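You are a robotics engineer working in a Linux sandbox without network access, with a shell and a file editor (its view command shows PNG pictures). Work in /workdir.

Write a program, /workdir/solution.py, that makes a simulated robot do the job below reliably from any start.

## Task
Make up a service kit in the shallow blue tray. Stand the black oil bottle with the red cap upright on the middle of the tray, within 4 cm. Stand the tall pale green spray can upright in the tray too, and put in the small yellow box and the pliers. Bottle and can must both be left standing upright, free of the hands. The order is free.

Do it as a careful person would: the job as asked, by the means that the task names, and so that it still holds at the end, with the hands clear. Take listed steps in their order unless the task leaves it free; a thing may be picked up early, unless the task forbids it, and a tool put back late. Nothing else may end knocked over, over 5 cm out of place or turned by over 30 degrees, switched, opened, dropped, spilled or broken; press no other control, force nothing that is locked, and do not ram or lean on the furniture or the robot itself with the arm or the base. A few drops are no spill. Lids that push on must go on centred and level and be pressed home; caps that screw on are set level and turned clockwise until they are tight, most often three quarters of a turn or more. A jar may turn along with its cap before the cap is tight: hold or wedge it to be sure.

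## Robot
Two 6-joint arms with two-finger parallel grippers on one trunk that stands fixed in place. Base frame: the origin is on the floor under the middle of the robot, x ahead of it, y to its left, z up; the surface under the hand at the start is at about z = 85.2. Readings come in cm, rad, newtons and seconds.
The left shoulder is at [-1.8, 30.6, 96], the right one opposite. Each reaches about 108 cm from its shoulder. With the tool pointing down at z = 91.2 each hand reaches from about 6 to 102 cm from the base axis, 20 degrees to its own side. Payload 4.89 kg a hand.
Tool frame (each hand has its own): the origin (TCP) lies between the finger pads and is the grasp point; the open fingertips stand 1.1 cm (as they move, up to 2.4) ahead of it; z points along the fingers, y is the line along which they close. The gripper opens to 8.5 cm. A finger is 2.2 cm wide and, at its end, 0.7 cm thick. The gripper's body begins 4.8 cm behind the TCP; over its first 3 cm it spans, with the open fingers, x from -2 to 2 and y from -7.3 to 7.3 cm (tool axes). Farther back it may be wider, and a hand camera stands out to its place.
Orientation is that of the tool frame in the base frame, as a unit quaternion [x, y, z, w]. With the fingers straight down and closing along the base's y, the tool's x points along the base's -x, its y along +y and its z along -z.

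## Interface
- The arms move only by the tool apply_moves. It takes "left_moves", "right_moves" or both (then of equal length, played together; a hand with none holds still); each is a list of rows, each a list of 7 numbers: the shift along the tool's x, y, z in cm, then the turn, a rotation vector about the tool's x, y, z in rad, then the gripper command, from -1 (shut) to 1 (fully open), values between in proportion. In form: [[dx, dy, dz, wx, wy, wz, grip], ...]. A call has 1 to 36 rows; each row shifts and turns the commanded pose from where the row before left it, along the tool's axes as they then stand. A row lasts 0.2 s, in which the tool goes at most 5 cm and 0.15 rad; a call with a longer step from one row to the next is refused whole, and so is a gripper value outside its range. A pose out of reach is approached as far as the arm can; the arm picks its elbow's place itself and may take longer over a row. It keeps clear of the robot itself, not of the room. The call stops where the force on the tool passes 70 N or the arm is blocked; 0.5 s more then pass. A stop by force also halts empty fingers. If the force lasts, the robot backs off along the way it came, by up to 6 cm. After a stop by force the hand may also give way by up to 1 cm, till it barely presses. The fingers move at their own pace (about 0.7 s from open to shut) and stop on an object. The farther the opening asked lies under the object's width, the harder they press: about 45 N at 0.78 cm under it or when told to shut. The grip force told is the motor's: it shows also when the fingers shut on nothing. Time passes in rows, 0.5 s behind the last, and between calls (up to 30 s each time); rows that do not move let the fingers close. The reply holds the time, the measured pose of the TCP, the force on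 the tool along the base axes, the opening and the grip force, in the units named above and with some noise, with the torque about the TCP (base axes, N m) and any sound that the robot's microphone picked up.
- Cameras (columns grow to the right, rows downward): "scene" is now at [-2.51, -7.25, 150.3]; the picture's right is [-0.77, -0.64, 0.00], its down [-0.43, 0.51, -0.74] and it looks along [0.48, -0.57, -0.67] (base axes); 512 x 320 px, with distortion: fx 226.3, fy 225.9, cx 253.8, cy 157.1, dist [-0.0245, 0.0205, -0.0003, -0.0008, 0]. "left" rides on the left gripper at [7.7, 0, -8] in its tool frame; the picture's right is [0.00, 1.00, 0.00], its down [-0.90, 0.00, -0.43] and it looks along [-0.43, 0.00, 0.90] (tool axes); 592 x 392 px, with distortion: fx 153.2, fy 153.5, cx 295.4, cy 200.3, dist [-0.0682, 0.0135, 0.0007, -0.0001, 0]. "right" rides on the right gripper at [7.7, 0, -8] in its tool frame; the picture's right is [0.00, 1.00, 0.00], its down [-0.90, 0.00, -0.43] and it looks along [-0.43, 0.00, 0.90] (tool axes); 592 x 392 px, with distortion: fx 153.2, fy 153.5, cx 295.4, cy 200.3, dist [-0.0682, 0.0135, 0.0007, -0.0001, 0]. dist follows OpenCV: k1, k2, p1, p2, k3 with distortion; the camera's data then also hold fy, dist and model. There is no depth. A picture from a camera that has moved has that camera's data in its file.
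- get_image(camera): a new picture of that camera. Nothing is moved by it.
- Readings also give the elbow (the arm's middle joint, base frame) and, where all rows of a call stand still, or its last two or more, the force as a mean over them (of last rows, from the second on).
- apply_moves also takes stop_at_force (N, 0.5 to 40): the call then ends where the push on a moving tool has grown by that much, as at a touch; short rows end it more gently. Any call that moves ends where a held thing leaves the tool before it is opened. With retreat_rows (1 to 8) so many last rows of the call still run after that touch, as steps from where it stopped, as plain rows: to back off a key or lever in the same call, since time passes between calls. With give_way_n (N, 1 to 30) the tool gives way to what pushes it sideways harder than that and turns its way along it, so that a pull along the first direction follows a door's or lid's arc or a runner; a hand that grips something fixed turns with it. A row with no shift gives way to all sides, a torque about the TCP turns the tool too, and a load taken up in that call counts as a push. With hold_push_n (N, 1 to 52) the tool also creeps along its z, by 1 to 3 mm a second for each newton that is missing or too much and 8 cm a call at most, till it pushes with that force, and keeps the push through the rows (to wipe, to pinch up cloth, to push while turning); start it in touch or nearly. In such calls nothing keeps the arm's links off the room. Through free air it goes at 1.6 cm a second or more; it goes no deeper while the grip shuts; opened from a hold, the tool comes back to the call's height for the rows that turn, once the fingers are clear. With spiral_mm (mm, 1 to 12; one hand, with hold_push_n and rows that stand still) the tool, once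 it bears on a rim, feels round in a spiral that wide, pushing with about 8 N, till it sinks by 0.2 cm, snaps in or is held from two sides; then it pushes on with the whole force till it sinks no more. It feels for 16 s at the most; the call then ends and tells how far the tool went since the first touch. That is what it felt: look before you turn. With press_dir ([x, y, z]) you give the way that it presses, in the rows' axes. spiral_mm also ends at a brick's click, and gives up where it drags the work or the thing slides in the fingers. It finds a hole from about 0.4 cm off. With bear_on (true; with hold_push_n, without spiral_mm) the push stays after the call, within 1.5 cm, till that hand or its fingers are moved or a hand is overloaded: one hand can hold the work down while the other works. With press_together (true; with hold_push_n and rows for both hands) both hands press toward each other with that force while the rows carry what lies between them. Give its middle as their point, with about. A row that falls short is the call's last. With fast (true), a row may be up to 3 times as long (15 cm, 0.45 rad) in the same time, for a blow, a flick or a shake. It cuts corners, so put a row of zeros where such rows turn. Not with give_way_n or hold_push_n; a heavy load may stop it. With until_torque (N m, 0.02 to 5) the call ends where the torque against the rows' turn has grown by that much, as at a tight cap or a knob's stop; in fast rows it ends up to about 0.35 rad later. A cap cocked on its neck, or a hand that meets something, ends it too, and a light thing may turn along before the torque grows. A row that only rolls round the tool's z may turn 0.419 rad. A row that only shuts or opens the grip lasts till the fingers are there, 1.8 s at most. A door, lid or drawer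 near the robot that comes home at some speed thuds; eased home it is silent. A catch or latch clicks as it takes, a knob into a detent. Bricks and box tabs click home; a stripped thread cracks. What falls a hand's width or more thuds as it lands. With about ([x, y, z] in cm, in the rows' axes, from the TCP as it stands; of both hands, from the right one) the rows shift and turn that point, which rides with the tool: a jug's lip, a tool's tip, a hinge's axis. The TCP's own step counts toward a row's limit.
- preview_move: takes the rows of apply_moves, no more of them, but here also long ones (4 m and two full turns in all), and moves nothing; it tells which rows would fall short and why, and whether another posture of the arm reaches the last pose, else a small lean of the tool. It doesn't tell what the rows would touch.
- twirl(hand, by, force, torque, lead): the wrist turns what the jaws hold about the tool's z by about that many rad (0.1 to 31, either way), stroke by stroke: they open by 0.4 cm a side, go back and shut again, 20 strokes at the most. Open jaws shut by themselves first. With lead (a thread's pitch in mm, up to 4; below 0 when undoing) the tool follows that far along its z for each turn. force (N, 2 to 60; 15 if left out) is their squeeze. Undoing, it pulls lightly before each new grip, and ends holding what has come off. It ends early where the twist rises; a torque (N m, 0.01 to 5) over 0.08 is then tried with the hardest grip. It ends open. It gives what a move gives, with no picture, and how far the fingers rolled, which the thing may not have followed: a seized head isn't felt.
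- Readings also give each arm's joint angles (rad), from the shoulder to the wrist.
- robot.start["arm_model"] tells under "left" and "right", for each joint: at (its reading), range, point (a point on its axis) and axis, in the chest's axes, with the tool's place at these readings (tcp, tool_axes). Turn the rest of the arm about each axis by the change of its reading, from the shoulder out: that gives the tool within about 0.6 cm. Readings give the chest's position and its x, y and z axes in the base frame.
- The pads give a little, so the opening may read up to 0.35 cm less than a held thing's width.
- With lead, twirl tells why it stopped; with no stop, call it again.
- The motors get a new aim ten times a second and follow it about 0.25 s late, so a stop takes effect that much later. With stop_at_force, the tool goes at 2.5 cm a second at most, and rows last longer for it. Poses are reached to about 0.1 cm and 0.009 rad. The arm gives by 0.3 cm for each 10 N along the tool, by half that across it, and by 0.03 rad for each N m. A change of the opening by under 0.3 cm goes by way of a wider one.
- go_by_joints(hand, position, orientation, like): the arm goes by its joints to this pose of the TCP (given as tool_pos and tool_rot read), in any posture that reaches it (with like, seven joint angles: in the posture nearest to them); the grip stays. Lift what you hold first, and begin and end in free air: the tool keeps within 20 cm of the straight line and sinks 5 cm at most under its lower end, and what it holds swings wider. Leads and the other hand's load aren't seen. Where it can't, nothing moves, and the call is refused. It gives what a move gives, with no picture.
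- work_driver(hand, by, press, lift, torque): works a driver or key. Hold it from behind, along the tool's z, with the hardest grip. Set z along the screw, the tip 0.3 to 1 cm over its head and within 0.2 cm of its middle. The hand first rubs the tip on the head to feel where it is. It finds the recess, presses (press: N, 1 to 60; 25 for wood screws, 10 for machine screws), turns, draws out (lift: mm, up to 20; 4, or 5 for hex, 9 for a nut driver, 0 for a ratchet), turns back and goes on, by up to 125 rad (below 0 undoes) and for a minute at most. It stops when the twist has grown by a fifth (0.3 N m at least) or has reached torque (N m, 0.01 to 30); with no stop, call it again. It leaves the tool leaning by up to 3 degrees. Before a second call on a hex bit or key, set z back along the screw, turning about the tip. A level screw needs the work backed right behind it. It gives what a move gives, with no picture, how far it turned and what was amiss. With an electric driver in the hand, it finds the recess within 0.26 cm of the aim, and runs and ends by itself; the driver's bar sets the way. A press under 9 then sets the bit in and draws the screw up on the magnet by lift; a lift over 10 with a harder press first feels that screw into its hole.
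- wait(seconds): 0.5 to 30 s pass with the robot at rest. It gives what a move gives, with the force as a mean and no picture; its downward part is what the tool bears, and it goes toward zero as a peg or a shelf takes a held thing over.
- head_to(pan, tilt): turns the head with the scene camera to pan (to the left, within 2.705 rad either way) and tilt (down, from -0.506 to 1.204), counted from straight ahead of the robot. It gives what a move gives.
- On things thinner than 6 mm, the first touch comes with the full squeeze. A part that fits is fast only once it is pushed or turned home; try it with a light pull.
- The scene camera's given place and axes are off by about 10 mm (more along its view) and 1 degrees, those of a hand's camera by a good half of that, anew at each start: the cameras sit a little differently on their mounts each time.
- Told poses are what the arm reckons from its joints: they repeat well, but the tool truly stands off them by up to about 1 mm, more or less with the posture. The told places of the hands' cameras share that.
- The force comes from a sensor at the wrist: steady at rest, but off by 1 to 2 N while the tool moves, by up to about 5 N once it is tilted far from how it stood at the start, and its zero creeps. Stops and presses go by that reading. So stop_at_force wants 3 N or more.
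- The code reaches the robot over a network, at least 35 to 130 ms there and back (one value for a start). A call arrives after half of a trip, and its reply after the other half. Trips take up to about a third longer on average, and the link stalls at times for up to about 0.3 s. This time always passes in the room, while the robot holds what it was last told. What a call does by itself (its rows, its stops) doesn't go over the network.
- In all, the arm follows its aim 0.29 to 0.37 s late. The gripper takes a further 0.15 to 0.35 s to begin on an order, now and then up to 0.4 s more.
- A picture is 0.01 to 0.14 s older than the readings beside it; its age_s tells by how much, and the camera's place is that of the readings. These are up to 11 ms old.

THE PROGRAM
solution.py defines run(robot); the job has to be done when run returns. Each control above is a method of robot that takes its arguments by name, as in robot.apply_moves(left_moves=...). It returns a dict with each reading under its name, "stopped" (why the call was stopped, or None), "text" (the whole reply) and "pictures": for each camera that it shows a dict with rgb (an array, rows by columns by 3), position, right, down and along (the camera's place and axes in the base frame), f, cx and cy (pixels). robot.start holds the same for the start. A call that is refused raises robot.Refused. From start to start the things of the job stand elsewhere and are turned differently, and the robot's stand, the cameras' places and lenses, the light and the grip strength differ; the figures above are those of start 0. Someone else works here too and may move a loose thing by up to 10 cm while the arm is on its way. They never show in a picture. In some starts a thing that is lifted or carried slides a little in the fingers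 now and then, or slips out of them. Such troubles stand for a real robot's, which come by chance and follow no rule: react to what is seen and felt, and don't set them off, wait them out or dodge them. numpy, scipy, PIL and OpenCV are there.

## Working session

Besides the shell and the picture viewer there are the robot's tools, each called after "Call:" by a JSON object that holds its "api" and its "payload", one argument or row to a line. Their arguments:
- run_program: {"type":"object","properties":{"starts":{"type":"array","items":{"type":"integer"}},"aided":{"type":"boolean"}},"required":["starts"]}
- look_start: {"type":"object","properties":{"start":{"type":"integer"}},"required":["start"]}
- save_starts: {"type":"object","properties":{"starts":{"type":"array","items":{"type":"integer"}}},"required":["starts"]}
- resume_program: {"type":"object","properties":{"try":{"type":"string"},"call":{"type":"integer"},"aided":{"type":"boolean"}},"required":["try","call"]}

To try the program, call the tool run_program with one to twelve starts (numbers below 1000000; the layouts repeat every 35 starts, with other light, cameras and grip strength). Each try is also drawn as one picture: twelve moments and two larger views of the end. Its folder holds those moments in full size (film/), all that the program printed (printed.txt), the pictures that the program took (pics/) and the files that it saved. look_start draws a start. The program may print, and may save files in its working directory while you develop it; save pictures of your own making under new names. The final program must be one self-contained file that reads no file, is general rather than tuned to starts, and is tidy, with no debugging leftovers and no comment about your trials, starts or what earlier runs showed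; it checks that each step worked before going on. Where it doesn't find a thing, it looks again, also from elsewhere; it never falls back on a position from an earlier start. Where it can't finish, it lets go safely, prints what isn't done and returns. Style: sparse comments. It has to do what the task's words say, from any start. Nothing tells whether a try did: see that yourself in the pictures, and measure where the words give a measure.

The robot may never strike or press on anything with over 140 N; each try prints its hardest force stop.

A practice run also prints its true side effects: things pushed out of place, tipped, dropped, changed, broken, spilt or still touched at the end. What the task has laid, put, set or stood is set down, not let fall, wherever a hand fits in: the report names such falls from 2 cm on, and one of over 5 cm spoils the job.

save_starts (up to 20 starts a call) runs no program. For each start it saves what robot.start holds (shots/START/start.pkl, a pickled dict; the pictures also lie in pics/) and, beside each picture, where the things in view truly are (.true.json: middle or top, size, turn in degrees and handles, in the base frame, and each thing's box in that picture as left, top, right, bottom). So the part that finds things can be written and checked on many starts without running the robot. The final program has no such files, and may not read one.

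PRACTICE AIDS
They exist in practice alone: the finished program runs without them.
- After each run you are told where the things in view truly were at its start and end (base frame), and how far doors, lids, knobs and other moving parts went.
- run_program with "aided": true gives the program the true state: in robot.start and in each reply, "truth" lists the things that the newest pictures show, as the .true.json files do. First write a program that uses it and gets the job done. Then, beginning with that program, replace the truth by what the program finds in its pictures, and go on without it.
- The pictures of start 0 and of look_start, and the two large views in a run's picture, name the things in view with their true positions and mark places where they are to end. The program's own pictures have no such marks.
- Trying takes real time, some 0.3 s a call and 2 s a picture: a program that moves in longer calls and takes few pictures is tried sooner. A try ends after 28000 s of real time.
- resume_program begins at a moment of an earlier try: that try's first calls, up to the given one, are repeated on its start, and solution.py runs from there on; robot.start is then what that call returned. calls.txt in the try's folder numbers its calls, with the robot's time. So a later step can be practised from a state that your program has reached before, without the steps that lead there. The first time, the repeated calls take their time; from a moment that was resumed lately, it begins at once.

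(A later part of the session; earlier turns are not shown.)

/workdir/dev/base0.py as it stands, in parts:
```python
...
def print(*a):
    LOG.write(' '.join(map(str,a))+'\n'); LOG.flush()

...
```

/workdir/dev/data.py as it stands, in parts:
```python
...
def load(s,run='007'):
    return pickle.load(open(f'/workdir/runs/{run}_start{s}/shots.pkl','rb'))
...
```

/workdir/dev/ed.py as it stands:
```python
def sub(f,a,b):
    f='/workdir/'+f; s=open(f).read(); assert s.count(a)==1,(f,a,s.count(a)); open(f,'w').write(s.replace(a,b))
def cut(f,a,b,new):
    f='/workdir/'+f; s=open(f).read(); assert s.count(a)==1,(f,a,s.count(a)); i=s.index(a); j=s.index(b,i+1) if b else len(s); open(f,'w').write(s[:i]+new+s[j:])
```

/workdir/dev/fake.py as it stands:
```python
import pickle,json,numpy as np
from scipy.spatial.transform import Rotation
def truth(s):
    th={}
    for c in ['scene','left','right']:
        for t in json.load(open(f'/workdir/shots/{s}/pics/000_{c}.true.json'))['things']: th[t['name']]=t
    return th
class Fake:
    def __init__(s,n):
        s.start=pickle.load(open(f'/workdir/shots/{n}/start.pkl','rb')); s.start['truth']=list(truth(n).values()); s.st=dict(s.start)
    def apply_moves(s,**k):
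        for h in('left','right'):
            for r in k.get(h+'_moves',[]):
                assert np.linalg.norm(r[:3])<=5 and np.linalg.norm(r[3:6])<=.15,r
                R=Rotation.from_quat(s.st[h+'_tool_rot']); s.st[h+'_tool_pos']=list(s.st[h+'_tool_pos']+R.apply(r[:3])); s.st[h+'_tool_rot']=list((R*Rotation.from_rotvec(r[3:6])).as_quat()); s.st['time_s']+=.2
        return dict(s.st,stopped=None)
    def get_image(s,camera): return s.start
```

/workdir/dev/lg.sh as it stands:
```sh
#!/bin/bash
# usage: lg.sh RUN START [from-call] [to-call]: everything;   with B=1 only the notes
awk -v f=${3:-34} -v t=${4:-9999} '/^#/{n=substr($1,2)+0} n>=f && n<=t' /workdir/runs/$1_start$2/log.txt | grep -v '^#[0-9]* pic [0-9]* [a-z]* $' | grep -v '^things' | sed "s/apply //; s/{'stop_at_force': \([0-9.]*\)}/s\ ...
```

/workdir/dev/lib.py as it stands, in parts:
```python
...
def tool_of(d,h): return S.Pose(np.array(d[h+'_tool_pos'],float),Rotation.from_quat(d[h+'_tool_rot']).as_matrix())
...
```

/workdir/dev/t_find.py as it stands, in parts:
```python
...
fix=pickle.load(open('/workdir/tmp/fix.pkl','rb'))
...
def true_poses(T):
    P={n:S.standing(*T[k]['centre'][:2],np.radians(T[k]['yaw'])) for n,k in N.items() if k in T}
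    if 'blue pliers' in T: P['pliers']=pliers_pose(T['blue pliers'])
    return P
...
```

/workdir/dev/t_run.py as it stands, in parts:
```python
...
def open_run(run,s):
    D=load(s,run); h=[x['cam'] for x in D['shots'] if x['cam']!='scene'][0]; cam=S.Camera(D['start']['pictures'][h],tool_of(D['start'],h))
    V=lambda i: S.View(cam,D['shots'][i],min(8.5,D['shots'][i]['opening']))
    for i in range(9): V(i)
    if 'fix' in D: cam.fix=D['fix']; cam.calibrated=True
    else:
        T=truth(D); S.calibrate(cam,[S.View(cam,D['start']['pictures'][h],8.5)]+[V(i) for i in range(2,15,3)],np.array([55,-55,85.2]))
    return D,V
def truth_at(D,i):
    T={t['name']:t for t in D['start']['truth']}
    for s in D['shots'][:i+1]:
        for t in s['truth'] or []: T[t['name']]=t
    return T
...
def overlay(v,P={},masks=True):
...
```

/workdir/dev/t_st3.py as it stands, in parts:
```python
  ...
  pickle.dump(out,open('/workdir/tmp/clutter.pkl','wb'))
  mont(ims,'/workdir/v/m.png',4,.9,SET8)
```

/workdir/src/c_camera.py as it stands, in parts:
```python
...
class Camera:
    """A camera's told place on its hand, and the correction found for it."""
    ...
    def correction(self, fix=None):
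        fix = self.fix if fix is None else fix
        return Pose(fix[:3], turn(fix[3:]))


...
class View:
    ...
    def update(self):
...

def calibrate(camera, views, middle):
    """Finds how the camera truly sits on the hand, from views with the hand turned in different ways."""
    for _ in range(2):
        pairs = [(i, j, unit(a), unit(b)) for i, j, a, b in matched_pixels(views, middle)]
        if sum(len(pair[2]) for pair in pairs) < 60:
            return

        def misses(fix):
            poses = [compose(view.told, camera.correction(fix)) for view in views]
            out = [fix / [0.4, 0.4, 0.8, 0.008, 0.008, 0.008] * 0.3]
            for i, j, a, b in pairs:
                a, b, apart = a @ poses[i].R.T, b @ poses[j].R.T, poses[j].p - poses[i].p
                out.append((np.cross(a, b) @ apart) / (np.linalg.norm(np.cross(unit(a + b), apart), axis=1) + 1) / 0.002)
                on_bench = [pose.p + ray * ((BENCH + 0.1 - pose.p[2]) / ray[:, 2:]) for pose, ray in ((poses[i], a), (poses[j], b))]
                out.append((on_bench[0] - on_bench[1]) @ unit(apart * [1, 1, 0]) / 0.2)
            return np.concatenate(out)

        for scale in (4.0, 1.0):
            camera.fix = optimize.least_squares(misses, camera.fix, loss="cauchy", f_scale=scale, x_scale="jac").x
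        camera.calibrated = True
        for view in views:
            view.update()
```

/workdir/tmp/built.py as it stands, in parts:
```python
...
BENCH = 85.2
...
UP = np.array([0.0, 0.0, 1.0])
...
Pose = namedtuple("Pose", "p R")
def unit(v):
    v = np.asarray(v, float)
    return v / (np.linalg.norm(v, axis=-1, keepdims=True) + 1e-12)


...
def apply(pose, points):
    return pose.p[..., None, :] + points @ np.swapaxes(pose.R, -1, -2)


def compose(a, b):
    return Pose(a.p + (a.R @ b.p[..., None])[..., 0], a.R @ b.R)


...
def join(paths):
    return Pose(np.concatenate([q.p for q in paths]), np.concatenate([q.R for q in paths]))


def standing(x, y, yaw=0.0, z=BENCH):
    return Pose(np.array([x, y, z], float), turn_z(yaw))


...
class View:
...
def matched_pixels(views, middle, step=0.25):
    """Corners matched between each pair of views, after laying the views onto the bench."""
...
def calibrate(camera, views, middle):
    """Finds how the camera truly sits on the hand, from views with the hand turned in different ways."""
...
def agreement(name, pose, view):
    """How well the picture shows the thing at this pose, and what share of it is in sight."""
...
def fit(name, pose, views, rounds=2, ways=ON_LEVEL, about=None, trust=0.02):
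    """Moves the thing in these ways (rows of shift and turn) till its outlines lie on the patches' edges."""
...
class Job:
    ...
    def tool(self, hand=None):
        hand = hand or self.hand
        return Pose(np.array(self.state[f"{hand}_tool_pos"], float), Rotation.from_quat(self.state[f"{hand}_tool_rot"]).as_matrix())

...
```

Call:
{"api": "run_program", "payload": {
  "starts": [3,5,15,14],
  "aided": true
}}

```text
start 3: the program ran to its end; ended at 250 s after 147 calls; force stops 0; side effects: none; picture: runs/015_start3/film.png
truly, at the start (base frame, cm): motor oil bottle middle [50.0, -31.0, 96.3], turned 90.0 degrees; blue tray top [34.0, -53.3, 85.6], turned 92.0 degrees; parts cleaner can middle [74.2, -76.0, 95.7], turned 35.0 degrees; yellow spark plug box middle [34.2, -23.9, 89.4], turned -124.0 degrees; blue parts tray middle [34.0, -53.3, 87.1], turned 92.0 degrees; blue pliers middle [73.0, -55.0, 85.7], turned -180.0 degrees; lid middle [50.0, -31.0, 106.7], turned 90.0 degrees; oily rag middle [59.1, -51.2, 89.5], turned 130.0 degrees; sliding vice jaw middle [63.0, -24.3, 96.0], slid to 0.8 (shut 0.0, open 8.0); vice handle middle [61.6, -15.0, 86.3], turned to 576.0 degrees (shut 0.0, open 5760.0); pliers handle middle [71.4, -56.7, 85.7], turned to -0.0 degrees (shut 0.0, open 32.0)
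truly, at the end (base frame, cm): motor oil bottle middle [33.8, -53.2, 96.7], turned 167.0 degrees; blue tray top [34.0, -53.3, 85.6], turned 92.0 degrees; parts cleaner can middle [31.8, -67.1, 96.1], turned 3.0 degrees; yellow spark plug box middle [39.4, -66.5, 89.8], turned -119.0 degrees; blue parts tray middle [34.0, -53.3, 87.1], turned 92.0 degrees; blue pliers middle [33.3, -41.9, 86.1], turned -125.0 degrees; lid middle [33.8, -53.2, 107.1], turned 167.0 degrees; oily rag middle [59.1, -51.2, 89.5], turned 130.0 degrees; sliding vice jaw middle [63.0, -24.3, 96.0], slid to 0.8 (shut 0.0, open 8.0); spray button middle [31.8, -67.1, 108.0], slid to -0.0 (shut 0.0, open 0.3)
truly, parts that move: sliding vice jaw slides from 0 (shut) to 80 (open) mm: 8 at the start, 8 to 8 on the way, 8 at the end; vice handle turns from 0 (shut) to 5760 (open) degrees: 576 at the start, 576 to 576 on the way, 576 at the end; pliers handle turns from 0 (shut) to 32 (open) degrees: -0 at the start, -0 to -0 on the way, -0 at the end; spray button slides from 0 (shut) to 3 (open) mm: -0 at the start, -0 to -0 on the way, -0 at the end
The kit is complete.

start 5: the program ran to its end; ended at 337 s after 200 calls; force stops 0; side effects: oily rag was pushed out of place; picture: runs/015_start5/film.png
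truly, at the start (base frame, cm): motor oil bottle middle [40.9, -28.2, 96.3], turned -76.0 degrees; blue tray top [34.9, -66.2, 85.6], turned -89.0 degrees; parts cleaner can middle [62.0, -73.3, 95.7], turned -138.0 degrees; yellow spark plug box middle [32.5, -36.7, 89.4], turned 178.0 degrees; blue parts tray middle [34.9, -66.2, 87.1], turned -89.0 degrees; blue pliers middle [73.0, -55.0, 85.7], turned -180.0 degrees; lid middle [40.9, -28.2, 106.7], turned -76.0 degrees; oily rag middle [59.1, -51.2, 89.5], turned 130.0 degrees; spray button middle [62.0, -73.3, 107.6], slid to -0.0 (shut 0.0, open 0.3); sliding vice jaw middle [63.0, -24.3, 96.0], slid to 0.8 (shut 0.0, open 8.0); vice handle middle [61.6, -15.0, 86.3], turned to 576.0 degrees (shut 0.0, open 5760.0); pliers handle middle [71.4, -56.7, 85.7], turned to -0.0 degrees (shut 0.0, open 32.0)
truly, at the end (base frame, cm): motor oil bottle middle [34.9, -66.3, 96.7], turned -165.0 degrees; blue tray top [34.6, -66.2, 85.6], turned -88.0 degrees; parts cleaner can middle [40.1, -77.9, 96.1], turned -164.0 degrees; yellow spark plug box middle [30.1, -78.2, 89.8], turned -88.0 degrees; blue parts tray middle [34.6, -66.2, 87.1], turned -88.0 degrees; blue pliers middle [34.6, -54.7, 86.1], turned -141.0 degrees; spray button middle [40.1, -77.9, 108.0], slid to -0.0 (shut 0.0, open 0.3); lid middle [34.9, -66.3, 107.1], turned -165.0 degrees
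truly, parts that move: spray button slides from 0 (shut) to 3 (open) mm: -0 at the start, -0 to -0 on the way, -0 at the end; sliding vice jaw slides from 0 (shut) to 80 (open) mm: 8 at the start, 8 to 8 on the way, 8 at the end; vice handle turns from 0 (shut) to 5760 (open) degrees: 576 at the start, 576 to 576 on the way, 576 at the end; pliers handle turns from 0 (shut) to 32 (open) degrees: -0 at the start, -0 to -0 on the way, -0 at the end
The kit is complete.

start 15: the program ran to its end; ended at 770 s after 348 calls; force stops 0; side effects: none; picture: runs/015_start15/film.png
truly, at the start (base frame, cm): motor oil bottle middle [61.4, 13.6, 96.3], turned -80.0 degrees; blue tray top [89.8, -2.5, 85.6], turned 178.0 degrees; parts cleaner can middle [107.9, 38.3, 95.7], turned 116.0 degrees; yellow spark plug box middle [65.6, -1.4, 89.4], turned 105.0 degrees; blue parts tray middle [89.8, -2.5, 87.1], turned 178.0 degrees; lid middle [61.4, 13.6, 106.7], turned -80.0 degrees; sliding vice jaw middle [59.3, 28.0, 96.0], slid to 0.8 (shut 0.0, open 8.0); vice handle middle [50.0, 26.6, 86.3], turned to 576.0 degrees (shut 0.0, open 5760.0); torn carton flap middle [65.0, 54.7, 90.9], turned -180.0 degrees; oily rag middle [86.2, 24.1, 89.5], turned -140.0 degrees
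truly, at the end (base frame, cm): motor oil bottle middle [61.4, 13.6, 96.3], turned -80.0 degrees; blue tray top [89.8, -2.5, 85.6], turned 178.0 degrees; parts cleaner can middle [107.9, 38.3, 95.7], turned 116.0 degrees; yellow spark plug box middle [77.6, -6.2, 89.8], turned 147.0 degrees; blue parts tray middle [89.8, -2.5, 87.1], turned 178.0 degrees; spray button middle [107.9, 38.3, 107.6], slid to -0.0 (shut 0.0, open 0.3); oily rag middle [86.2, 24.1, 89.5], turned -140.0 degrees; flywheel cover middle [107.6, 63.7, 89.0], turned -142.0 degrees
truly, parts that move: sliding vice jaw slides from 0 (shut) to 80 (open) mm: 8 at the start, 8 to 8 on the way, 8 at the end; vice handle turns from 0 (shut) to 5760 (open) degrees: 576 at the start, 576 to 576 on the way, 576 at the end; spray button slides from 0 (shut) to 3 (open) mm: -0 at the start, -0 to -0 on the way, -0 at the end; pliers handle turns from 0 (shut) to 32 (open) degrees: -0 at the start, -0 to 10.2 on the way, 10.2 at the end; kick-start lever turns from 0 (shut) to 95 (open) degrees: -0 at the start, -0 to -0 on the way, -0 at the end
Stopped: no way to go on.
Not set down in the tray as asked: pliers, can, bottle.

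start 14: the program ran to its end; ended at 252 s after 142 calls; force stops 0; side effects: none; picture: runs/015_start14/film.png
truly, at the start (base frame, cm): motor oil bottle middle [50.0, -36.0, 96.3], turned 90.0 degrees; blue tray top [34.0, -58.3, 85.6], turned 92.0 degrees; parts cleaner can middle [60.3, -73.2, 95.7], turned -69.0 degrees; yellow spark plug box middle [25.3, -29.4, 89.4], turned 41.0 degrees; blue parts tray middle [34.0, -58.3, 87.1], turned 92.0 degrees; blue pliers middle [74.4, -63.5, 85.7], turned 5.0 degrees; lid middle [50.0, -36.0, 106.7], turned 90.0 degrees; vice handle middle [61.6, -20.0, 86.3], turned to 576.0 degrees (shut 0.0, open 5760.0); sliding vice jaw middle [63.0, -29.3, 96.0], slid to 0.8 (shut 0.0, open 8.0)
truly, at the end (base frame, cm): motor oil bottle middle [34.1, -58.5, 96.7], turned 78.0 degrees; blue tray top [34.0, -58.3, 85.6], turned 92.0 degrees; parts cleaner can middle [39.6, -68.5, 96.1], turned -77.0 degrees; yellow spark plug box middle [38.3, -43.1, 89.8], turned 92.0 degrees; blue parts tray middle [34.0, -58.3, 87.1], turned 92.0 degrees; blue pliers middle [33.2, -45.7, 86.1], turned -124.0 degrees; sliding vice jaw middle [63.0, -29.3, 96.0], slid to 0.8 (shut 0.0, open 8.0); spray button middle [39.6, -68.5, 108.0], slid to -0.0 (shut 0.0, open 0.3); lid middle [34.1, -58.5, 107.1], turned 78.0 degrees; oily rag middle [59.1, -56.2, 89.5], turned 130.0 degrees
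truly, parts that move: vice handle turns from 0 (shut) to 5760 (open) degrees: 576 at the start, 576 to 576 on the way, 576 at the end; sliding vice jaw slides from 0 (shut) to 80 (open) mm: 8 at the start, 8 to 8 on the way, 8 at the end; spray button slides from 0 (shut) to 3 (open) mm: -0 at the start, -0 to -0 on the way, -0 at the end; pliers handle turns from 0 (shut) to 32 (open) degrees: -0 at the start, -0 to -0 on the way, -0 at the end
The kit is complete.
```

```bash
cd /workdir; B=1 dev/lg.sh 015 5 34 120 | grep -v "^refit\|^slide" | cut -c1-170; echo =====; B=1 dev/lg.sh 015 15 | grep -v "^slide\|^droop" | cut -c1-170 | head -120
```

```text
options [('pliers',(1.2),[0.1,-0.1,-1.0])]
#36 pic 15 right cover [98.7,-72.6,89.0] 128.0; flap [89.8,-29.9,90.9] 90.0
#43 pic 18 right sheet [115.3,-63.6,85.4] 90.0
grip pliers 1.87 23.2
droop 0.0 1.3 1.3
carry 1.18 [31.7,-55.8,88.26] 8.58
#52 pic 22 right SLID pliers [0.1,-0.2,-1.2]
droop 0.42 1.3 1.23
#54 pic 23 right tray [34.7,-66.1,85.6] -88.0; tray [34.7,-66.1,87.1] -88.0; rag [52.0,-53.3,89.5] 90.0; SLID pliers [0.1,-0.2,-0.9]
droop 0.42 1.27 1.07
#56 pic 24 right SLID pliers [-1.5,-0.6,-2.9]
droop 0.91 1.3 0.14
#57 pic 25 right SLID pliers [-1.5,-0.6,-2.9]
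carry 1.38 [73.63,-58.13,87.84] 19.92
#59 pic 26 right SLID pliers [-1.4,-0.5,-2.9]
droop 0.91 1.3 0.1
#61 pic 27 right SLID pliers [-0.8,-1.3,-2.9]
droop 1.05 1.3 0.3
#63 pic 28 right SLID pliers [0.0,-1.6,-2.9]
#65 pic 29 right SLID pliers [1.1,-1.2,-3.0]
droop 0.91 1.3 0.17
#67 pic 30 right SLID pliers [1.0,-1.2,-3.0]
droop 0.91 1.3 0.16
down [-0.02,-0.07,0.02]
#72 pic 31 right pliers [72.8,-55.0,85.7] -179.0; handle [71.3,-56.8,85.7] 
TROUBLE no way to set the pliers down in the tray
#85 pic 37 right pliers [66.4,-53.5,85.7] -133.0; handle [66.6,-55.9,85.7] 
TROUBLE the pliers has moved
#89 pic 38 right pliers [65.0,-53.3,85.7] -126.0; handle [65.5,-55.6,85.7] 
options [('pliers',(1.1),[0.0,0.0,-1.0])]
grip pliers 1.87 23.3
droop 0.0 1.28 1.28
carry 1.22 [37.44,-56.69,88.05] 8.62
droop 0.0 1.29 1.29
droop 0.0 1.1 1.1
droop 0.0 1.27 1.27
droop 0.0 1.22 1.22
#117 pic 50 right pliers [34.6,-54.7,86.1] -141.0; handle [34.4,-57.0,86.1] 
options [('box',(1.0),[0.0,0.7,-0.7])]
=====
options [('pliers',(1.2),[0.0,0.0,-1.0])]
#36 pic 15 left handle [91.7,36.4,85.7] ; flap [65.0,54.7,90.9] -180.0; cover [107.6,63.7,89.0] -142.0
#38 pic 16 left handle [50.0,26.6,86.3] 
refit pliers 1.84 [-0.61,1.19,0.0] 0.03
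#42 pic 18 left sheet [98.6,80.3,85.4] -180.0
refit pliers 1.9 [-0.06,0.01,0.0] 0.0
#45 pic 19 left pliers [85.5,40.3,85.7] -94.0; handle [87.6,38.4,85.7] 
refit pliers 1.24 [-3.31,2.69,0.0] 0.01
TROUBLE the pliers has moved
options [('pliers',(0.1),[-0.1,-0.1,-1.0]),('box',(1.9),[-0.5,-0.1,-0.9])]
watch box 0.44 0.66 [63.7,-2.53,85.2]
refit box 0.71 [-0.3,-0.95,0.0] -0.03
refit box 0.73 [0.08,-0.03,0.0] 0.12
refit box 0.84 [-0.85,-0.11,0.0] 0.01
grip box 2.59 34.1
carry 1.88 [76.91,-7.13,91.83] 5.58
down [-0.01,0.0,-0.05]
#76 pic 32 left box [77.6,-6.2,89.8] 147.0
options [('pliers',(0.1),[-0.1,-0.1,-1.0]),('can',(1.9),[0.8,0.2,-0.6])]
watch can 0.39 0.84 [107.87,38.77,85.2]
TROUBLE moved: can
#82 pic 35 left lever [79.7,84.4,101.3] 
options [('pliers',(0.1),[-0.1,-0.1,-1.0]),('can',(1.9),[0.8,0.1,-0.6])]
refit can 0.77 [0.82,0.87,0.0] 0.0
refit can 0.75 [-0.28,0.02,0.0] 0.0
refit can 0.71 [0.35,0.05,0.0] 0.0
refit can 0.43 [0.71,0.19,0.0] 0.0
TROUBLE the can isn't where it was
options [('pliers',(0.1),[-0.1,-0.1,-1.0]),('can',(1.9),[0.8,0.0,-0.6])]
refit can 0.75 [-0.2,0.62,0.0] 0.0
refit can 0.71 [0.4,0.05,0.0] 0.0
refit can 0.37 [-0.71,0.09,0.0] 0.0
refit can 0.72 [-0.46,0.44,0.0] 0.0
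refit can 0.68 [0.35,0.15,0.0] 0.0
refit can 0.36 [-0.98,-0.21,0.0] 0.0
refit can 0.73 [0.44,0.76,0.0] 0.0
refit can 0.68 [0.23,0.13,0.0] 0.0
refit can 0.35 [-1.01,-0.14,0.0] 0.0
refit can 0.75 [0.53,0.78,0.0] 0.0
refit can 0.68 [0.16,0.08,0.0] 0.0
refit can 0.36 [-1.11,-0.16,0.0] 0.0
refit can 0.75 [0.78,0.84,0.0] 0.0
refit can 0.76 [-0.03,0.06,0.0] 0.0
refit can 0.69 [-0.0,0.02,0.0] 0.0
refit can 0.42 [0.37,0.2,0.0] 0.0
refit can 0.74 [0.4,0.76,0.0] 0.0
refit can 0.69 [0.18,0.07,0.0] 0.0
refit can 0.34 [-1.14,-0.2,0.0] 0.0
refit can 0.73 [0.28,0.74,0.0] 0.0
refit can 0.69 [0.29,0.14,0.0] 0.0
refit can 0.37 [-1.0,-0.16,0.0] 0.0
refit can 0.76 [0.63,0.85,0.0] 0.0
refit can 0.75 [-0.15,0.01,0.0] 0.0
refit can 0.67 [0.02,0.03,0.0] 0.0
refit can 0.35 [-1.07,-0.22,0.0] 0.0
refit can 0.76 [0.59,0.87,0.0] 0.0
refit can 0.76 [0.03,0.04,0.0] 0.0
refit can 0.7 [0.21,0.01,0.0] 0.0
refit can 0.37 [-1.1,-0.06,0.0] 0.0
refit can 0.75 [-0.28,0.55,0.0] 0.0
refit can 0.71 [0.19,0.07,0.0] 0.0
refit can 0.43 [0.58,0.29,0.0] 0.0
refit can 0.75 [0.49,0.76,0.0] 0.0
refit can 0.68 [0.09,0.11,0.0] 0.0
refit can 0.35 [-1.06,-0.11,0.0] 0.0
refit can 0.74 [0.4,0.73,0.0] 0.0
refit can 0.69 [0.19,0.16,0.0] 0.0
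refit can 0.37 [-0.96,-0.08,0.0] 0.0
refit can 0.76 [0.66,0.85,0.0] 0.0
refit can 0.74 [-0.2,0.0,0.0] 0.0
refit can 0.68 [0.17,0.05,0.0] 0.0
refit can 0.39 [-0.21,-0.01,0.0] 0.0
refit can 0.76 [0.6,0.85,0.0] 0.0
refit can 0.74 [-0.18,0.02,0.0] 0.0
refit can 0.7 [0.22,0.05,0.0] 0.0
refit can 0.36 [-1.04,-0.19,0.0] 0.0
refit can 0.74 [0.5,0.77,0.0] 0.0
refit can 0.69 [0.18,0.09,0.0] 0.0
refit can 0.37 [-0.6,-0.04,0.0] 0.0
refit can 0.74 [0.61,0.83,0.0] 0.0
refit can 0.72 [-0.24,-0.04,0.0] 0.0
refit can 0.7 [0.39,0.16,0.0] 0.0
refit can 0.36 [-0.92,-0.17,0.0] 0.0
```

```bash
cd /workdir; grep -n "^things" runs/015_start15/log.txt | sed -n '1,4p' | cut -c1-330; dev/lg.sh 015 15 84 100 | cut -c1-150; cd dev; cat > t_show.py <<'EOF'
from t_run import *
run,s=sys.argv[1],int(sys.argv[2]); ids=list(map(int,sys.argv[3:]))
D,V=open_run(run,s); ims=[]; print('fix',np.round(D['fix'],3))
for i in ids:
    v=V(abs(i)); sh=D['shots'][abs(i)]; P={n:S.Pose(*p) for n,p in sh['things'].items()}
    im=overlay(v,P,masks=i<0); cv2.putText(im,str(i),(5,20),0,.7,(0,255,255),2); ims.append(im)
while len(ims)%2: ims.append(ims[0]*0)
cv2.imwrite('/workdir/v/m.png',np.vstack([np.hstack(ims[k:k+2]) for k in range(0,len(ims),2)]))
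EOF
python t_show.py 015 15 39 -39 41 -41 24 -24
```

```text
35:things {'tray': [89.19, -2.94, 85.2, -0.06, 0.0], 'bottle': [61.52, 13.91, 85.2, -1.42, 0.0], 'box': [64.93, -1.2, 85.2, 0.21, 0.0], 'can': [108.15, 37.29, 85.2, 0.21, 0.0], 'pliers': [94.0, 38.17, 85.2, 0.61, 0.0]}
54:things {'tray': [89.19, -2.94, 85.2, -0.06, 0.0], 'bottle': [61.52, 13.91, 85.2, -1.42, 0.0], 'box': [64.93, -1.2, 85.2, 0.21, 0.0], 'can': [108.15, 37.29, 85.2, 0.21, 0.0], 'pliers': [93.33, 39.36, 85.2, 0.64, 0.0]}
96:things {'tray': [89.19, -2.94, 85.2, -0.06, 0.0], 'bottle': [61.52, 13.91, 85.2, -1.42, 0.0], 'box': [76.9, -7.19, 85.6, 0.98, 0.0], 'can': [108.15, 37.29, 85.2, 0.21, 0.0], 'pliers': [88.86, 40.62, 85.2, 0.59, 0.0]}
102:things {'tray': [89.19, -2.94, 85.2, -0.06, 0.0], 'bottle': [61.52, 13.91, 85.2, -1.42, 0.0], 'box': [76.9, -7.19, 85.6, 0.98, 0.0], 'can': [107.87, 38.77, 85.2, 0.1, 0.0], 'pliers': [88.86, 40.62, 85.2, 0.59, 0.0]}
#85 t=181.6 l 5  p [101.36,37.31,106.0] o 8.47 F [-3.2,-0.2,-2.3] q1 -0.09  
refit can 0.77 [0.82,0.87,0.0] 0.0
#87 t=184.0 l 1  p [102.11,38.18,106.03] o 8.47 F [-2.8,0.2,-3.3] q1 -0.1  
refit can 0.75 [-0.28,0.02,0.0] 0.0
#89 t=185.3 l 1  p [101.9,38.24,105.97] o 8.47 F [-3.2,-0.1,-2.7] q1 -0.1  
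#90 t=187.6 l 6 s6 p [104.72,38.43,104.05] o 8.47 F [-3.1,-0.3,-3.0] q1 -0.1  
refit can 0.71 [0.35,0.05,0.0] 0.0
#92 t=190.1 l 6 s6 p [107.63,38.67,101.91] o 8.47 F [-2.9,-0.4,-2.9] q1 -0.1  
refit can 0.43 [0.71,0.19,0.0] 0.0
#94 t=191.7 l 3  p [107.63,38.67,101.91] o 8.47 F [-3.2,-0.49,-2.76] q1 -0.1  
#95 t=194.0 l 7  p [101.91,38.17,105.98] o 8.47 F [-2.8,-0.3,-2.9] q1 -0.1  
TROUBLE the can isn't where it was
#96 t=197.9 l 14  p [82.82,38.61,133.22] o 8.47 F [-1.4,-0.6,-1.5] q1 -0.15  
#98 t=202.5 l 18  p [78.45,19.85,131.25] o 8.47 F [-0.7,0.8,-1.7] q1 0.25  
options [('pliers',(0.1),[-0.1,-0.1,-1.0]),('can',(1.9),[0.8,0.0,-0.6])]
#100 t=215.3 l 18  p [102.02,38.1,113.2] o 8.47 F [-3.0,-0.3,-2.8] q1 -0.12  
fix [ 6.200e-02 -3.560e-01  1.393e+00 -1.000e-03 -2.200e-02  1.900e-02]
```

View /workdir/v/m.png

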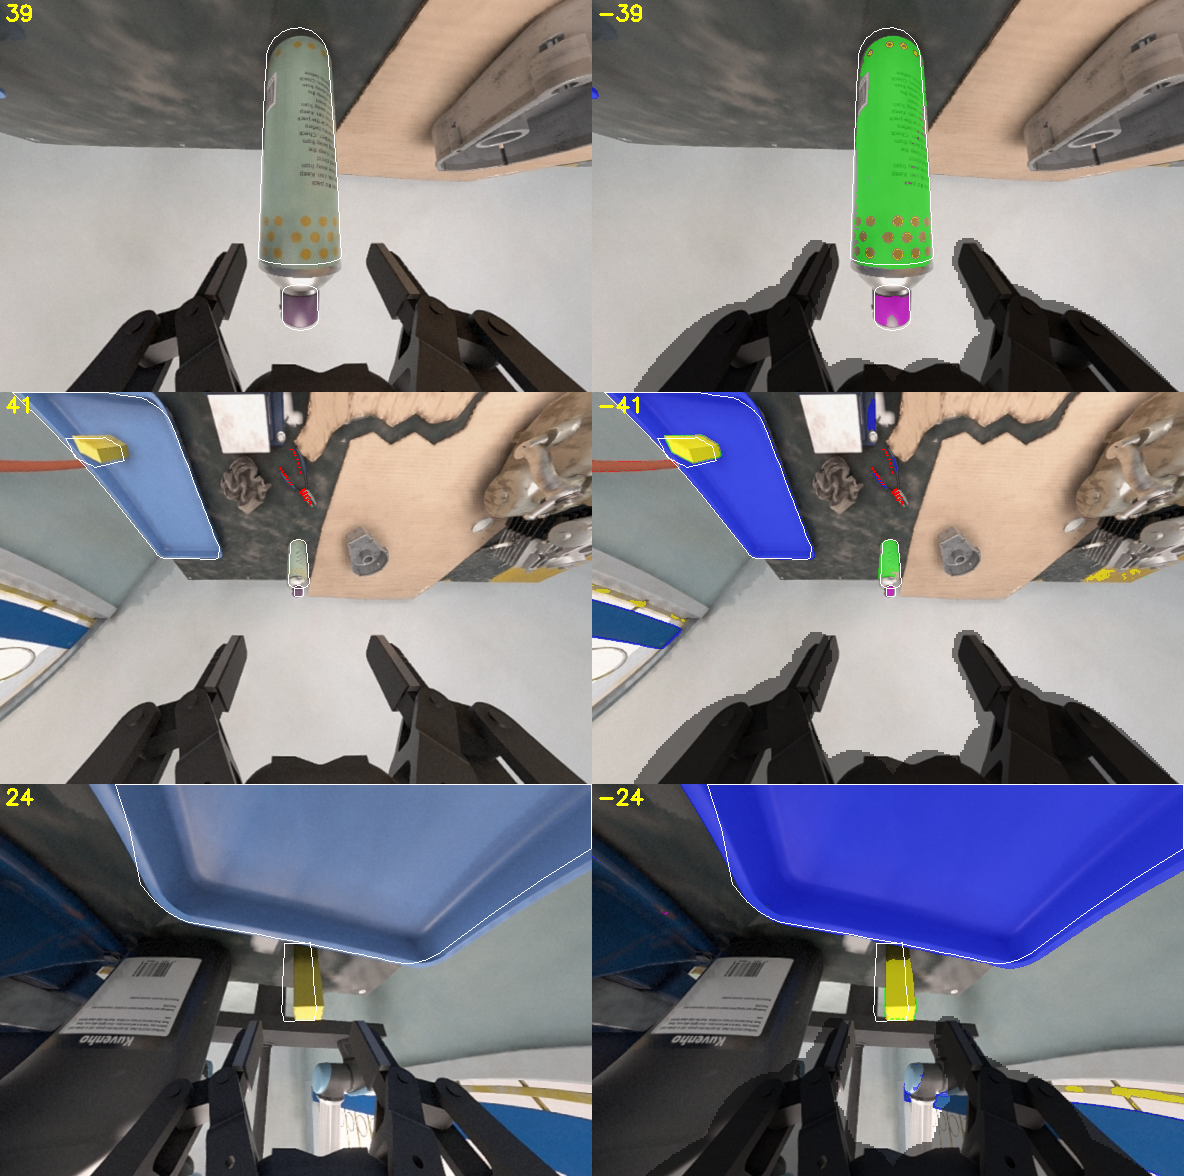

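```bash
cd /workdir/dev; cat t_fix.py; cat > /tmp/a.py <<'EOF'
import sys; sys.path.insert(0,'/workdir/dev')
from t_run import *
np.set_printoptions(suppress=True,precision=3,linewidth=150)
print(fix[15])
D,V=open_run('015',15)
for i in range(2,15,3):
    v=V(i); print(i,np.round(v.told.p),np.round(v.tool.R[:,2],2),np.round(v.tool.R[:,1],2))
mont_ims=[overlay(V(i),{},False) for i in (2,5,8,11,14)]; mont_ims.append(np.ascontiguousarray(D['start']['pictures']['left']['rgb'][...,::-1]))
cv2.imwrite('/workdir/v/m.png',np.vstack([np.hstack(mont_ims[k:k+2]) for k in (0,2,4)]))
EOF
python /tmp/a.py
```

```text
from t_run import *
from scipy import optimize
def true_fix(D,V,idx,lens=False):
    E=[]
    for i in idx:
        v=V(i); P=true_poses(truth_at(D,i)); held=D['shots'][i].get('held')
        for n in ('tray','bottle','can','box'):
            if n not in P or held or truth_at(D,i)[N[n]]['centre']!=truth_at(D,14)[N[n]]['centre']: continue
            c,pts=S.PARTS[n][0]; pts=S.apply(P[n],pts)
            if S.agreement(n,P[n],v)[0]<.5: continue
            r=S.edge_rays(v,S.patch_at(v,c,pts)[0])
            if len(r)>8: E.append((v.told,pts,r if n=='tray' else r[::2]))
    cam=v.camera
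    def res(x):
        o=[]
        for told,pts,r in E:
            p=S.compose(told,cam.correction(x[:6]))
            if lens: u=r[:,:2]/r[:,2:]; r=S.unit(np.c_[u*(1+x[7]+x[8]*(u*u).sum(1,keepdims=True)),np.ones(len(u))])
            o.append((S.outside_by(r,(pts-p.p)@p.R)-x[6])/.004)
        return np.concatenate(o)
    x0=np.r_[cam.fix,.004,0,0]; r=optimize.least_squares(res,x0,loss='cauchy',x_scale=[1,1,1,.01,.01,.01,.01,.01,.01],diff_step=None)
    return r.x,np.median(abs(res(x0))),np.median(abs(r.fun)),cam.fix
if __name__=='__main__':
  np.set_printoptions(precision=3,suppress=True,linewidth=150)
  for s in map(int,sys.argv[2:]):
    D,V=open_run(sys.argv[1],s); idx=list(range(2,15,3))+list(range(15,min(32,len(D['shots']))))
    for lens in (0,1):
        x,a,b,f=true_fix(D,V,idx,lens); print(s,'self',f,'true',x,'%.2f %.2f'%(a,b))
[-0.631 -0.54   0.969 -0.007 -0.001 -0.006]
2 [ 57.  10. 137.] [ 0.18 -0.09 -0.98] [ 0.01  1.   -0.09]
5 [ 44. -10. 137.] [ 0.34  0.17 -0.92] [-0.81  0.55 -0.2 ]
8 [ 67.  40. 137.] [ 0.17 -0.35 -0.92] [ 0.87  0.49 -0.02]
11 [ 75.  20. 137.] [ 0.09 -0.09 -0.99] [ 0.87 -0.49  0.12]
14 [ 75.  19. 137.] [ 0.09 -0.09 -0.99] [-0.86 -0.5  -0.03]
```

View /workdir/v/m.png

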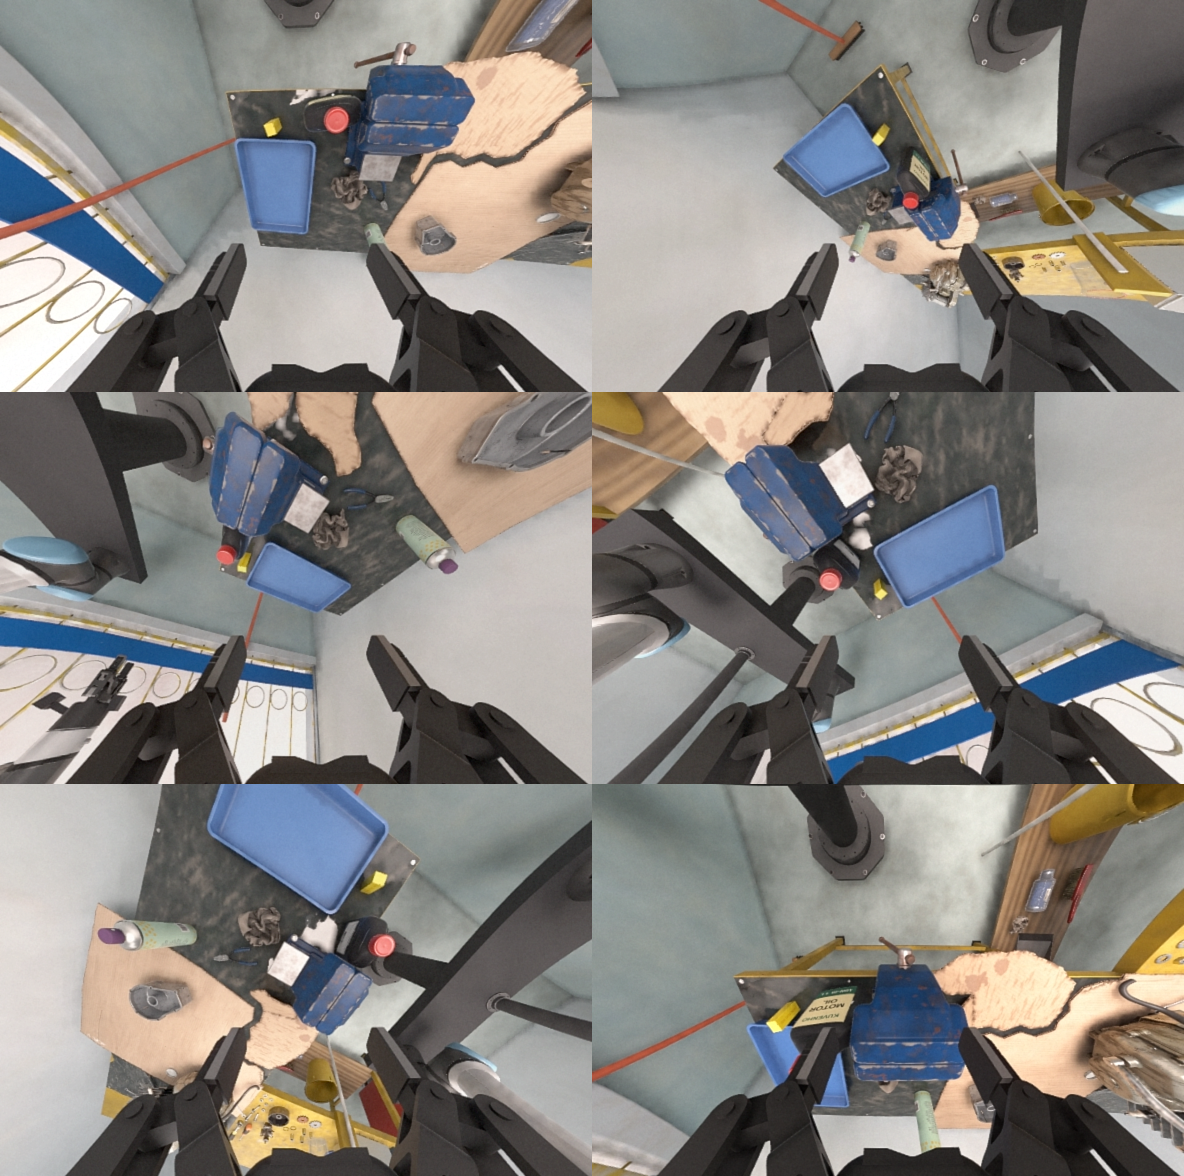

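```bash
cd /workdir/dev; python t_fix.py 015 15 3 5 14; python t_fix.py 014 1 9 3 5
```

```text
15 self [ 0.062 -0.356  1.393 -0.001 -0.022  0.019] true [-0.736 -1.014  1.077 -0.009  0.002 -0.004  0.005  0.     0.   ] 3.05 1.32
15 self [ 0.062 -0.356  1.393 -0.001 -0.022  0.019] true [-0.743 -1.03   0.85  -0.009  0.001 -0.006  0.004 -0.017  0.   ] 3.05 1.21
3 self [ 0.276 -0.171  0.259 -0.006  0.001  0.005] true [ 0.051 -0.108  0.494 -0.006  0.007  0.009  0.003  0.     0.   ] 1.54 1.25
3 self [ 0.276 -0.171  0.259 -0.006  0.001  0.005] true [ 0.121 -0.102  0.032 -0.004  0.003  0.008  0.003 -0.021 -0.   ] 1.54 1.09
5 self [ 0.192 -0.483 -0.677 -0.005 -0.006  0.001] true [ 0.326 -0.768 -0.077 -0.01  -0.008 -0.002  0.003  0.     0.   ] 1.52 1.17
5 self [ 0.192 -0.483 -0.677 -0.005 -0.006  0.001] true [ 0.687 -0.452 -1.755 -0.005 -0.015  0.     0.002 -0.038 -0.012] 1.52 0.97
14 self [ 0.161  0.058 -0.434 -0.001  0.015 -0.003] true [0.108 0.251 0.212 0.005 0.015 0.003 0.003 0.    0.   ] 2.02 1.08
14 self [ 0.161  0.058 -0.434 -0.001  0.015 -0.003] true [ 0.107  0.251  0.23   0.005  0.015  0.004  0.003 -0.002  0.002] 2.02 1.05
1 self [ 0.565  0.308 -1.18  -0.001 -0.001 -0.006] true [ 0.683 -0.103 -0.584 -0.005 -0.006 -0.001  0.003  0.     0.   ] 1.96 1.32
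1 self [ 0.565  0.308 -1.18  -0.001 -0.001 -0.006] true [ 0.663 -0.12  -1.403 -0.007 -0.005  0.001  0.002 -0.027  0.003] 1.96 0.97
9 self [-0.009 -0.068 -0.133 -0.    -0.006 -0.003] true [ 0.054  0.003  0.158  0.    -0.009 -0.005  0.005  0.     0.   ] 1.68 1.41
9 self [-0.009 -0.068 -0.133 -0.    -0.006 -0.003] true [ 0.131  0.07  -0.636  0.004 -0.012 -0.005  0.003 -0.032 -0.002] 1.68 1.26
3 self [ 0.116 -0.128  0.065 -0.006  0.005  0.002] true [ 0.053 -0.081  0.678 -0.004  0.006  0.007  0.003  0.     0.   ] 1.57 1.19
3 self [ 0.116 -0.128  0.065 -0.006  0.005  0.002] true [ 0.104 -0.079  0.11  -0.004  0.004  0.008  0.002 -0.018  0.   ] 1.57 1.14
5 self [ 0.18  -0.471 -0.604 -0.005 -0.005  0.   ] true [ 0.203 -0.16  -0.618 -0.001 -0.002  0.006  0.002  0.     0.   ] 1.59 1.32
5 self [ 0.18  -0.471 -0.604 -0.005 -0.005  0.   ] true [ 0.744 -0.428 -1.857 -0.004 -0.016 -0.     0.002 -0.04  -0.012] 1.59 0.96
```

```bash
cd /workdir/dev; cat > /tmp/a.py <<'EOF'
import sys; sys.path.insert(0,'/workdir/dev')
from t_run import *
np.set_printoptions(suppress=True,precision=3,linewidth=150)
D,V=open_run('015',15); cam=V(0).camera
mid=np.mean([p[0] for p in D['shots'][15]['things'].values()],0)
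def views(): return [V(i) for i in range(2,15,3)]+[S.View(cam,D['start']['pictures']['left'],8.5)]
for name,f in (('zero',np.zeros(6)),('self',D['fix']),('true',np.array([-0.736,-1.014,1.077,-0.009,0.002,-0.004]))):
    cam.fix=f.copy(); vs=views(); out=[]
    for i,j,a,b in S.matched_pixels(vs,mid):
        d=S.apply(vs[i].pose,a)-S.apply(vs[j].pose,b); out.append('%d%d:%d(%.2f)'%(i,j,len(a),np.median(np.linalg.norm(d,axis=1))))
    print(name,' '.join(out))
    for k in range(3): S.calibrate(cam,vs,mid); print('   ',cam.fix)
cam.fix=np.zeros(6); vs=views(); S.calibrate(cam,vs[:3]+vs[5:],mid); print(cam.fix)
EOF
python /tmp/a.py
```

```text
zero 01:22(0.89) 02:22(0.96) 03:18(2.18) 04:19(1.62) 05:7(0.83) 23:25(1.12) 24:24(1.63) 34:114(1.66)
    [ 0.063 -0.214  1.088 -0.001 -0.019  0.012]
    [ 0.062 -0.342  1.36  -0.001 -0.022  0.019]
    [ 0.062 -0.279  1.228 -0.001 -0.021  0.016]
self 01:20(0.58) 02:21(0.52) 03:21(0.99) 04:27(0.63) 05:6(1.23) 23:26(0.44) 24:27(0.47) 34:106(0.64)
    [ 0.062 -0.325  1.324 -0.001 -0.021  0.017]
    [ 0.062 -0.335  1.346 -0.001 -0.022  0.018]
    [ 0.063 -0.234  1.131 -0.001 -0.018  0.01 ]
true 01:18(0.78) 02:21(0.51) 03:20(0.88) 04:25(0.67) 05:7(0.25) 12:4(1.29) 14:4(0.77) 15:4(1.15) 23:25(0.46) 24:28(0.77) 34:113(0.47)
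    [-0.724 -0.711  1.224 -0.007 -0.003  0.002]
    [-0.709 -0.663  1.134 -0.007 -0.003  0.002]
    [-0.724 -0.676  1.165 -0.007 -0.003  0.002]
[0. 0. 0. 0. 0. 0.]
```

```bash
cd /workdir/dev; cat > t_cal2.py <<'EOF'
from t_run import *
import glob,os
np.set_printoptions(suppress=True,precision=3,linewidth=170)
RUNS=[('015',15),('015',3),('015',5),('015',14),('014',1),('014',9)]+[('008',s) for s in (10,13,15,21,24,28,32,34)]
RUNS=[r for r in RUNS if os.path.exists('/workdir/runs/%s_start%d/shots.pkl'%r)]
def prep(run,s):
    D=load(s,run); h=[x['cam'] for x in D['shots'] if x['cam']!='scene'][0]; cam=S.Camera(D['start']['pictures'][h],tool_of(D['start'],h))
    sh=[x for x in D['shots'] if x['cam']==h][:15]
    vs=[S.View(cam,x,8.5) for x in sh[2::3]]+[S.View(cam,D['start']['pictures'][h],8.5)]
    P=true_poses(truth_at(D,14)); return D,cam,vs,P
def score(vs,P):
    e=[]
    for n in ('tray','bottle','can','box'):
        for v in vs[:5]:
            if S.agreement(n,P[n],v)[1]>.8 and S.agreement(n,P[n],v)[0]>.3:
                q=S.fit(n,P[n],[v],rounds=3); e.append(np.linalg.norm(q.p-P[n].p))
    return np.mean(e),np.max(e)
if __name__=='__main__':
  tot=[]
  for run,s in RUNS:
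    D,cam,vs,P=prep(run,s); mid=np.mean([p.p for p in P.values()],0); t=time.time()
    S.calibrate(cam,vs[:3]+vs[5:],mid); f3=cam.fix.copy(); [v.update() for v in vs]; S.calibrate(cam,vs,mid); t=time.time()-t
    tot.append(score(vs,P)); print(run,s,cam.fix,'single-view err %.2f max %.2f'%tot[-1],'%.1fs'%t,flush=True)
  print(np.mean(tot,0))
EOF
python t_cal2.py > /tmp/old.txt; cat > /tmp/e.py <<'EOF'
import sys; sys.path.insert(0,'/workdir/dev')
from ed import *
cut('src/c_camera.py','def calibrate',None,'''def calibrate(camera, views, middle):
    """Finds how the camera truly sits on the hand, from views with the hand turned in different ways."""
    for _ in range(3):
        pairs = list(matched_pixels(views, middle))
        if sum(len(pair[2]) for pair in pairs) < 50:
            return

        def on_bench(fix):
            """For each match: how far apart its two rays meet the bench, and how that would change with its height."""
            poses = [compose(view.told, camera.correction(fix)) for view in views]
            apart, slant = [], []
            for i, j, a, b in pairs:
                a, b = a @ poses[i].R.T, b @ poses[j].R.T
                a, b = a / a[:, 2:], b / b[:, 2:]
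                apart.append(poses[i].p - poses[j].p + a * (BENCH + 0.1 - poses[i].p[2]) - b * (BENCH + 0.1 - poses[j].p[2]))
                slant.append(a - b)
            return np.concatenate(apart), np.concatenate(slant)

        slant = on_bench(camera.fix)[1]
        along = unit(slant) / np.hypot(0.12, 0.25 * np.linalg.norm(slant, axis=1, keepdims=True))
        across = np.cross(UP, unit(slant)) / 0.12

        def misses(fix):
            apart = on_bench(fix)[0]
            return np.r_[fix / np.repeat([0.6, 0.01], 3), (apart * along).sum(1), (apart * across).sum(1)]

        for scale in (4.0, 1.0):
            camera.fix = optimize.least_squares(misses, camera.fix, loss="cauchy", f_scale=scale, x_scale="jac").x
        camera.calibrated = True
        for view in views:
            view.update()
''')
EOF
python /tmp/e.py; python t_cal2.py > /tmp/new.txt; paste -d'\n' /tmp/old.txt /tmp/new.txt
```

```text
015 15 [ 0.062 -0.316  1.306 -0.001 -0.021  0.016] single-view err 0.71 max 2.24 1.6s
015 15 [-0.745 -0.752  1.213 -0.008 -0.002  0.001] single-view err 0.40 max 1.84 2.4s
015 3 [ 0.275 -0.154  0.241 -0.006  0.001  0.005] single-view err 0.21 max 0.60 1.9s
015 3 [ 0.284 -0.146  0.256 -0.006  0.001  0.006] single-view err 0.22 max 0.59 2.6s
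015 5 [ 0.144 -0.484 -0.63  -0.005 -0.005  0.   ] single-view err 0.28 max 0.57 2.3s
015 5 [ 0.157 -0.537 -0.528 -0.005 -0.005 -0.   ] single-view err 0.27 max 0.53 2.6s
015 14 [ 0.159  0.048 -0.423 -0.001  0.016 -0.004] single-view err 0.23 max 0.65 1.8s
015 14 [ 0.173 -0.011 -0.263 -0.001  0.015 -0.002] single-view err 0.20 max 0.63 2.5s
014 1 [ 0.58   0.304 -1.184 -0.001 -0.001 -0.005] single-view err 0.33 max 0.73 2.2s
014 1 [ 0.572  0.299 -1.18  -0.001 -0.001 -0.006] single-view err 0.33 max 0.72 2.8s
014 9 [-0.043 -0.058 -0.1    0.    -0.005 -0.005] single-view err 0.26 max 1.52 1.6s
014 9 [-0.014 -0.084 -0.025  0.    -0.006 -0.004] single-view err 0.27 max 1.60 2.0s
008 15 [-0.732 -0.492  1.007 -0.006 -0.003  0.001] single-view err 1.62 max 20.69 1.6s
008 15 [-0.726 -0.556  1.153 -0.006 -0.002  0.001] single-view err 1.84 max 23.80 1.9s
008 21 [ 0.566  0.378 -0.52  -0.004  0.002 -0.006] single-view err 0.33 max 0.84 2.3s
008 21 [ 0.559  0.368 -0.663 -0.005  0.002 -0.006] single-view err 0.35 max 0.83 2.6s
008 24 [ 0.684 -0.142 -1.609 -0.009  0.007  0.003] single-view err 0.27 max 0.86 1.7s
008 24 [ 0.698 -0.168 -1.532 -0.009  0.007  0.004] single-view err 0.27 max 0.84 1.7s
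008 28 [-0.197  0.232 -0.251  0.007 -0.002 -0.003] single-view err 0.34 max 1.06 1.8s
008 28 [-0.153  0.176 -0.144  0.007 -0.003 -0.003] single-view err 0.33 max 1.05 2.2s
008 32 [ 0.062 -0.281 -0.038 -0.001 -0.003 -0.001] single-view err 0.29 max 0.63 1.8s
008 32 [ 0.066 -0.274 -0.018 -0.001 -0.003 -0.001] single-view err 0.29 max 0.62 1.6s
008 34 [-0.356  0.148  1.08  -0.     0.002  0.004] single-view err 0.49 max 3.20 2.0s
008 34 [-0.329  0.145  1.071 -0.     0.002  0.003] single-view err 0.49 max 3.20 2.4s
[0.448 2.8  ]
[0.438 3.021]
```

```bash
cd /workdir/dev; cat > /tmp/a.py <<'EOF'
import sys; sys.path.insert(0,'/workdir/dev')
from t_run import *
D,V=open_run('015',15); cam=V(0).camera; ims=[]
P=S.standing(107.9,38.3)
for f in (D['fix'].copy(),np.array([-0.745,-0.752,1.213,-0.008,-0.002,0.001])):
    cam.fix=f
    for i in (37,39,40):
        v=V(i); q=S.fit('can',P,[v],rounds=3,trust=1.0); print(i,np.round(S.agreement('can',P,v),2),np.round(S.agreement('can',q,v),2),np.round(q.p-P.p,2))
    ims.append(overlay(v,{'can':q}))
cv2.imwrite('/workdir/v/m.png',np.hstack(ims))
EOF
python /tmp/a.py
```

```text
37 [0.69 1.  ] [0.77 1.  ] [-0.06  0.36  0.  ]
39 [0.62 1.  ] [0.71 1.  ] [0.02 0.42 0.  ]
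40 [0.37 0.79] [0.43 0.83] [0.42 0.55 0.  ]
37 [0.79 1.  ] [0.8 1. ] [-0.22 -0.09  0.  ]
39 [0.73 1.  ] [0.74 1.  ] [-0.02 -0.08  0.  ]
40 [0.43 0.79] [0.43 0.78] [-0.02 -0.14  0.  ]
```

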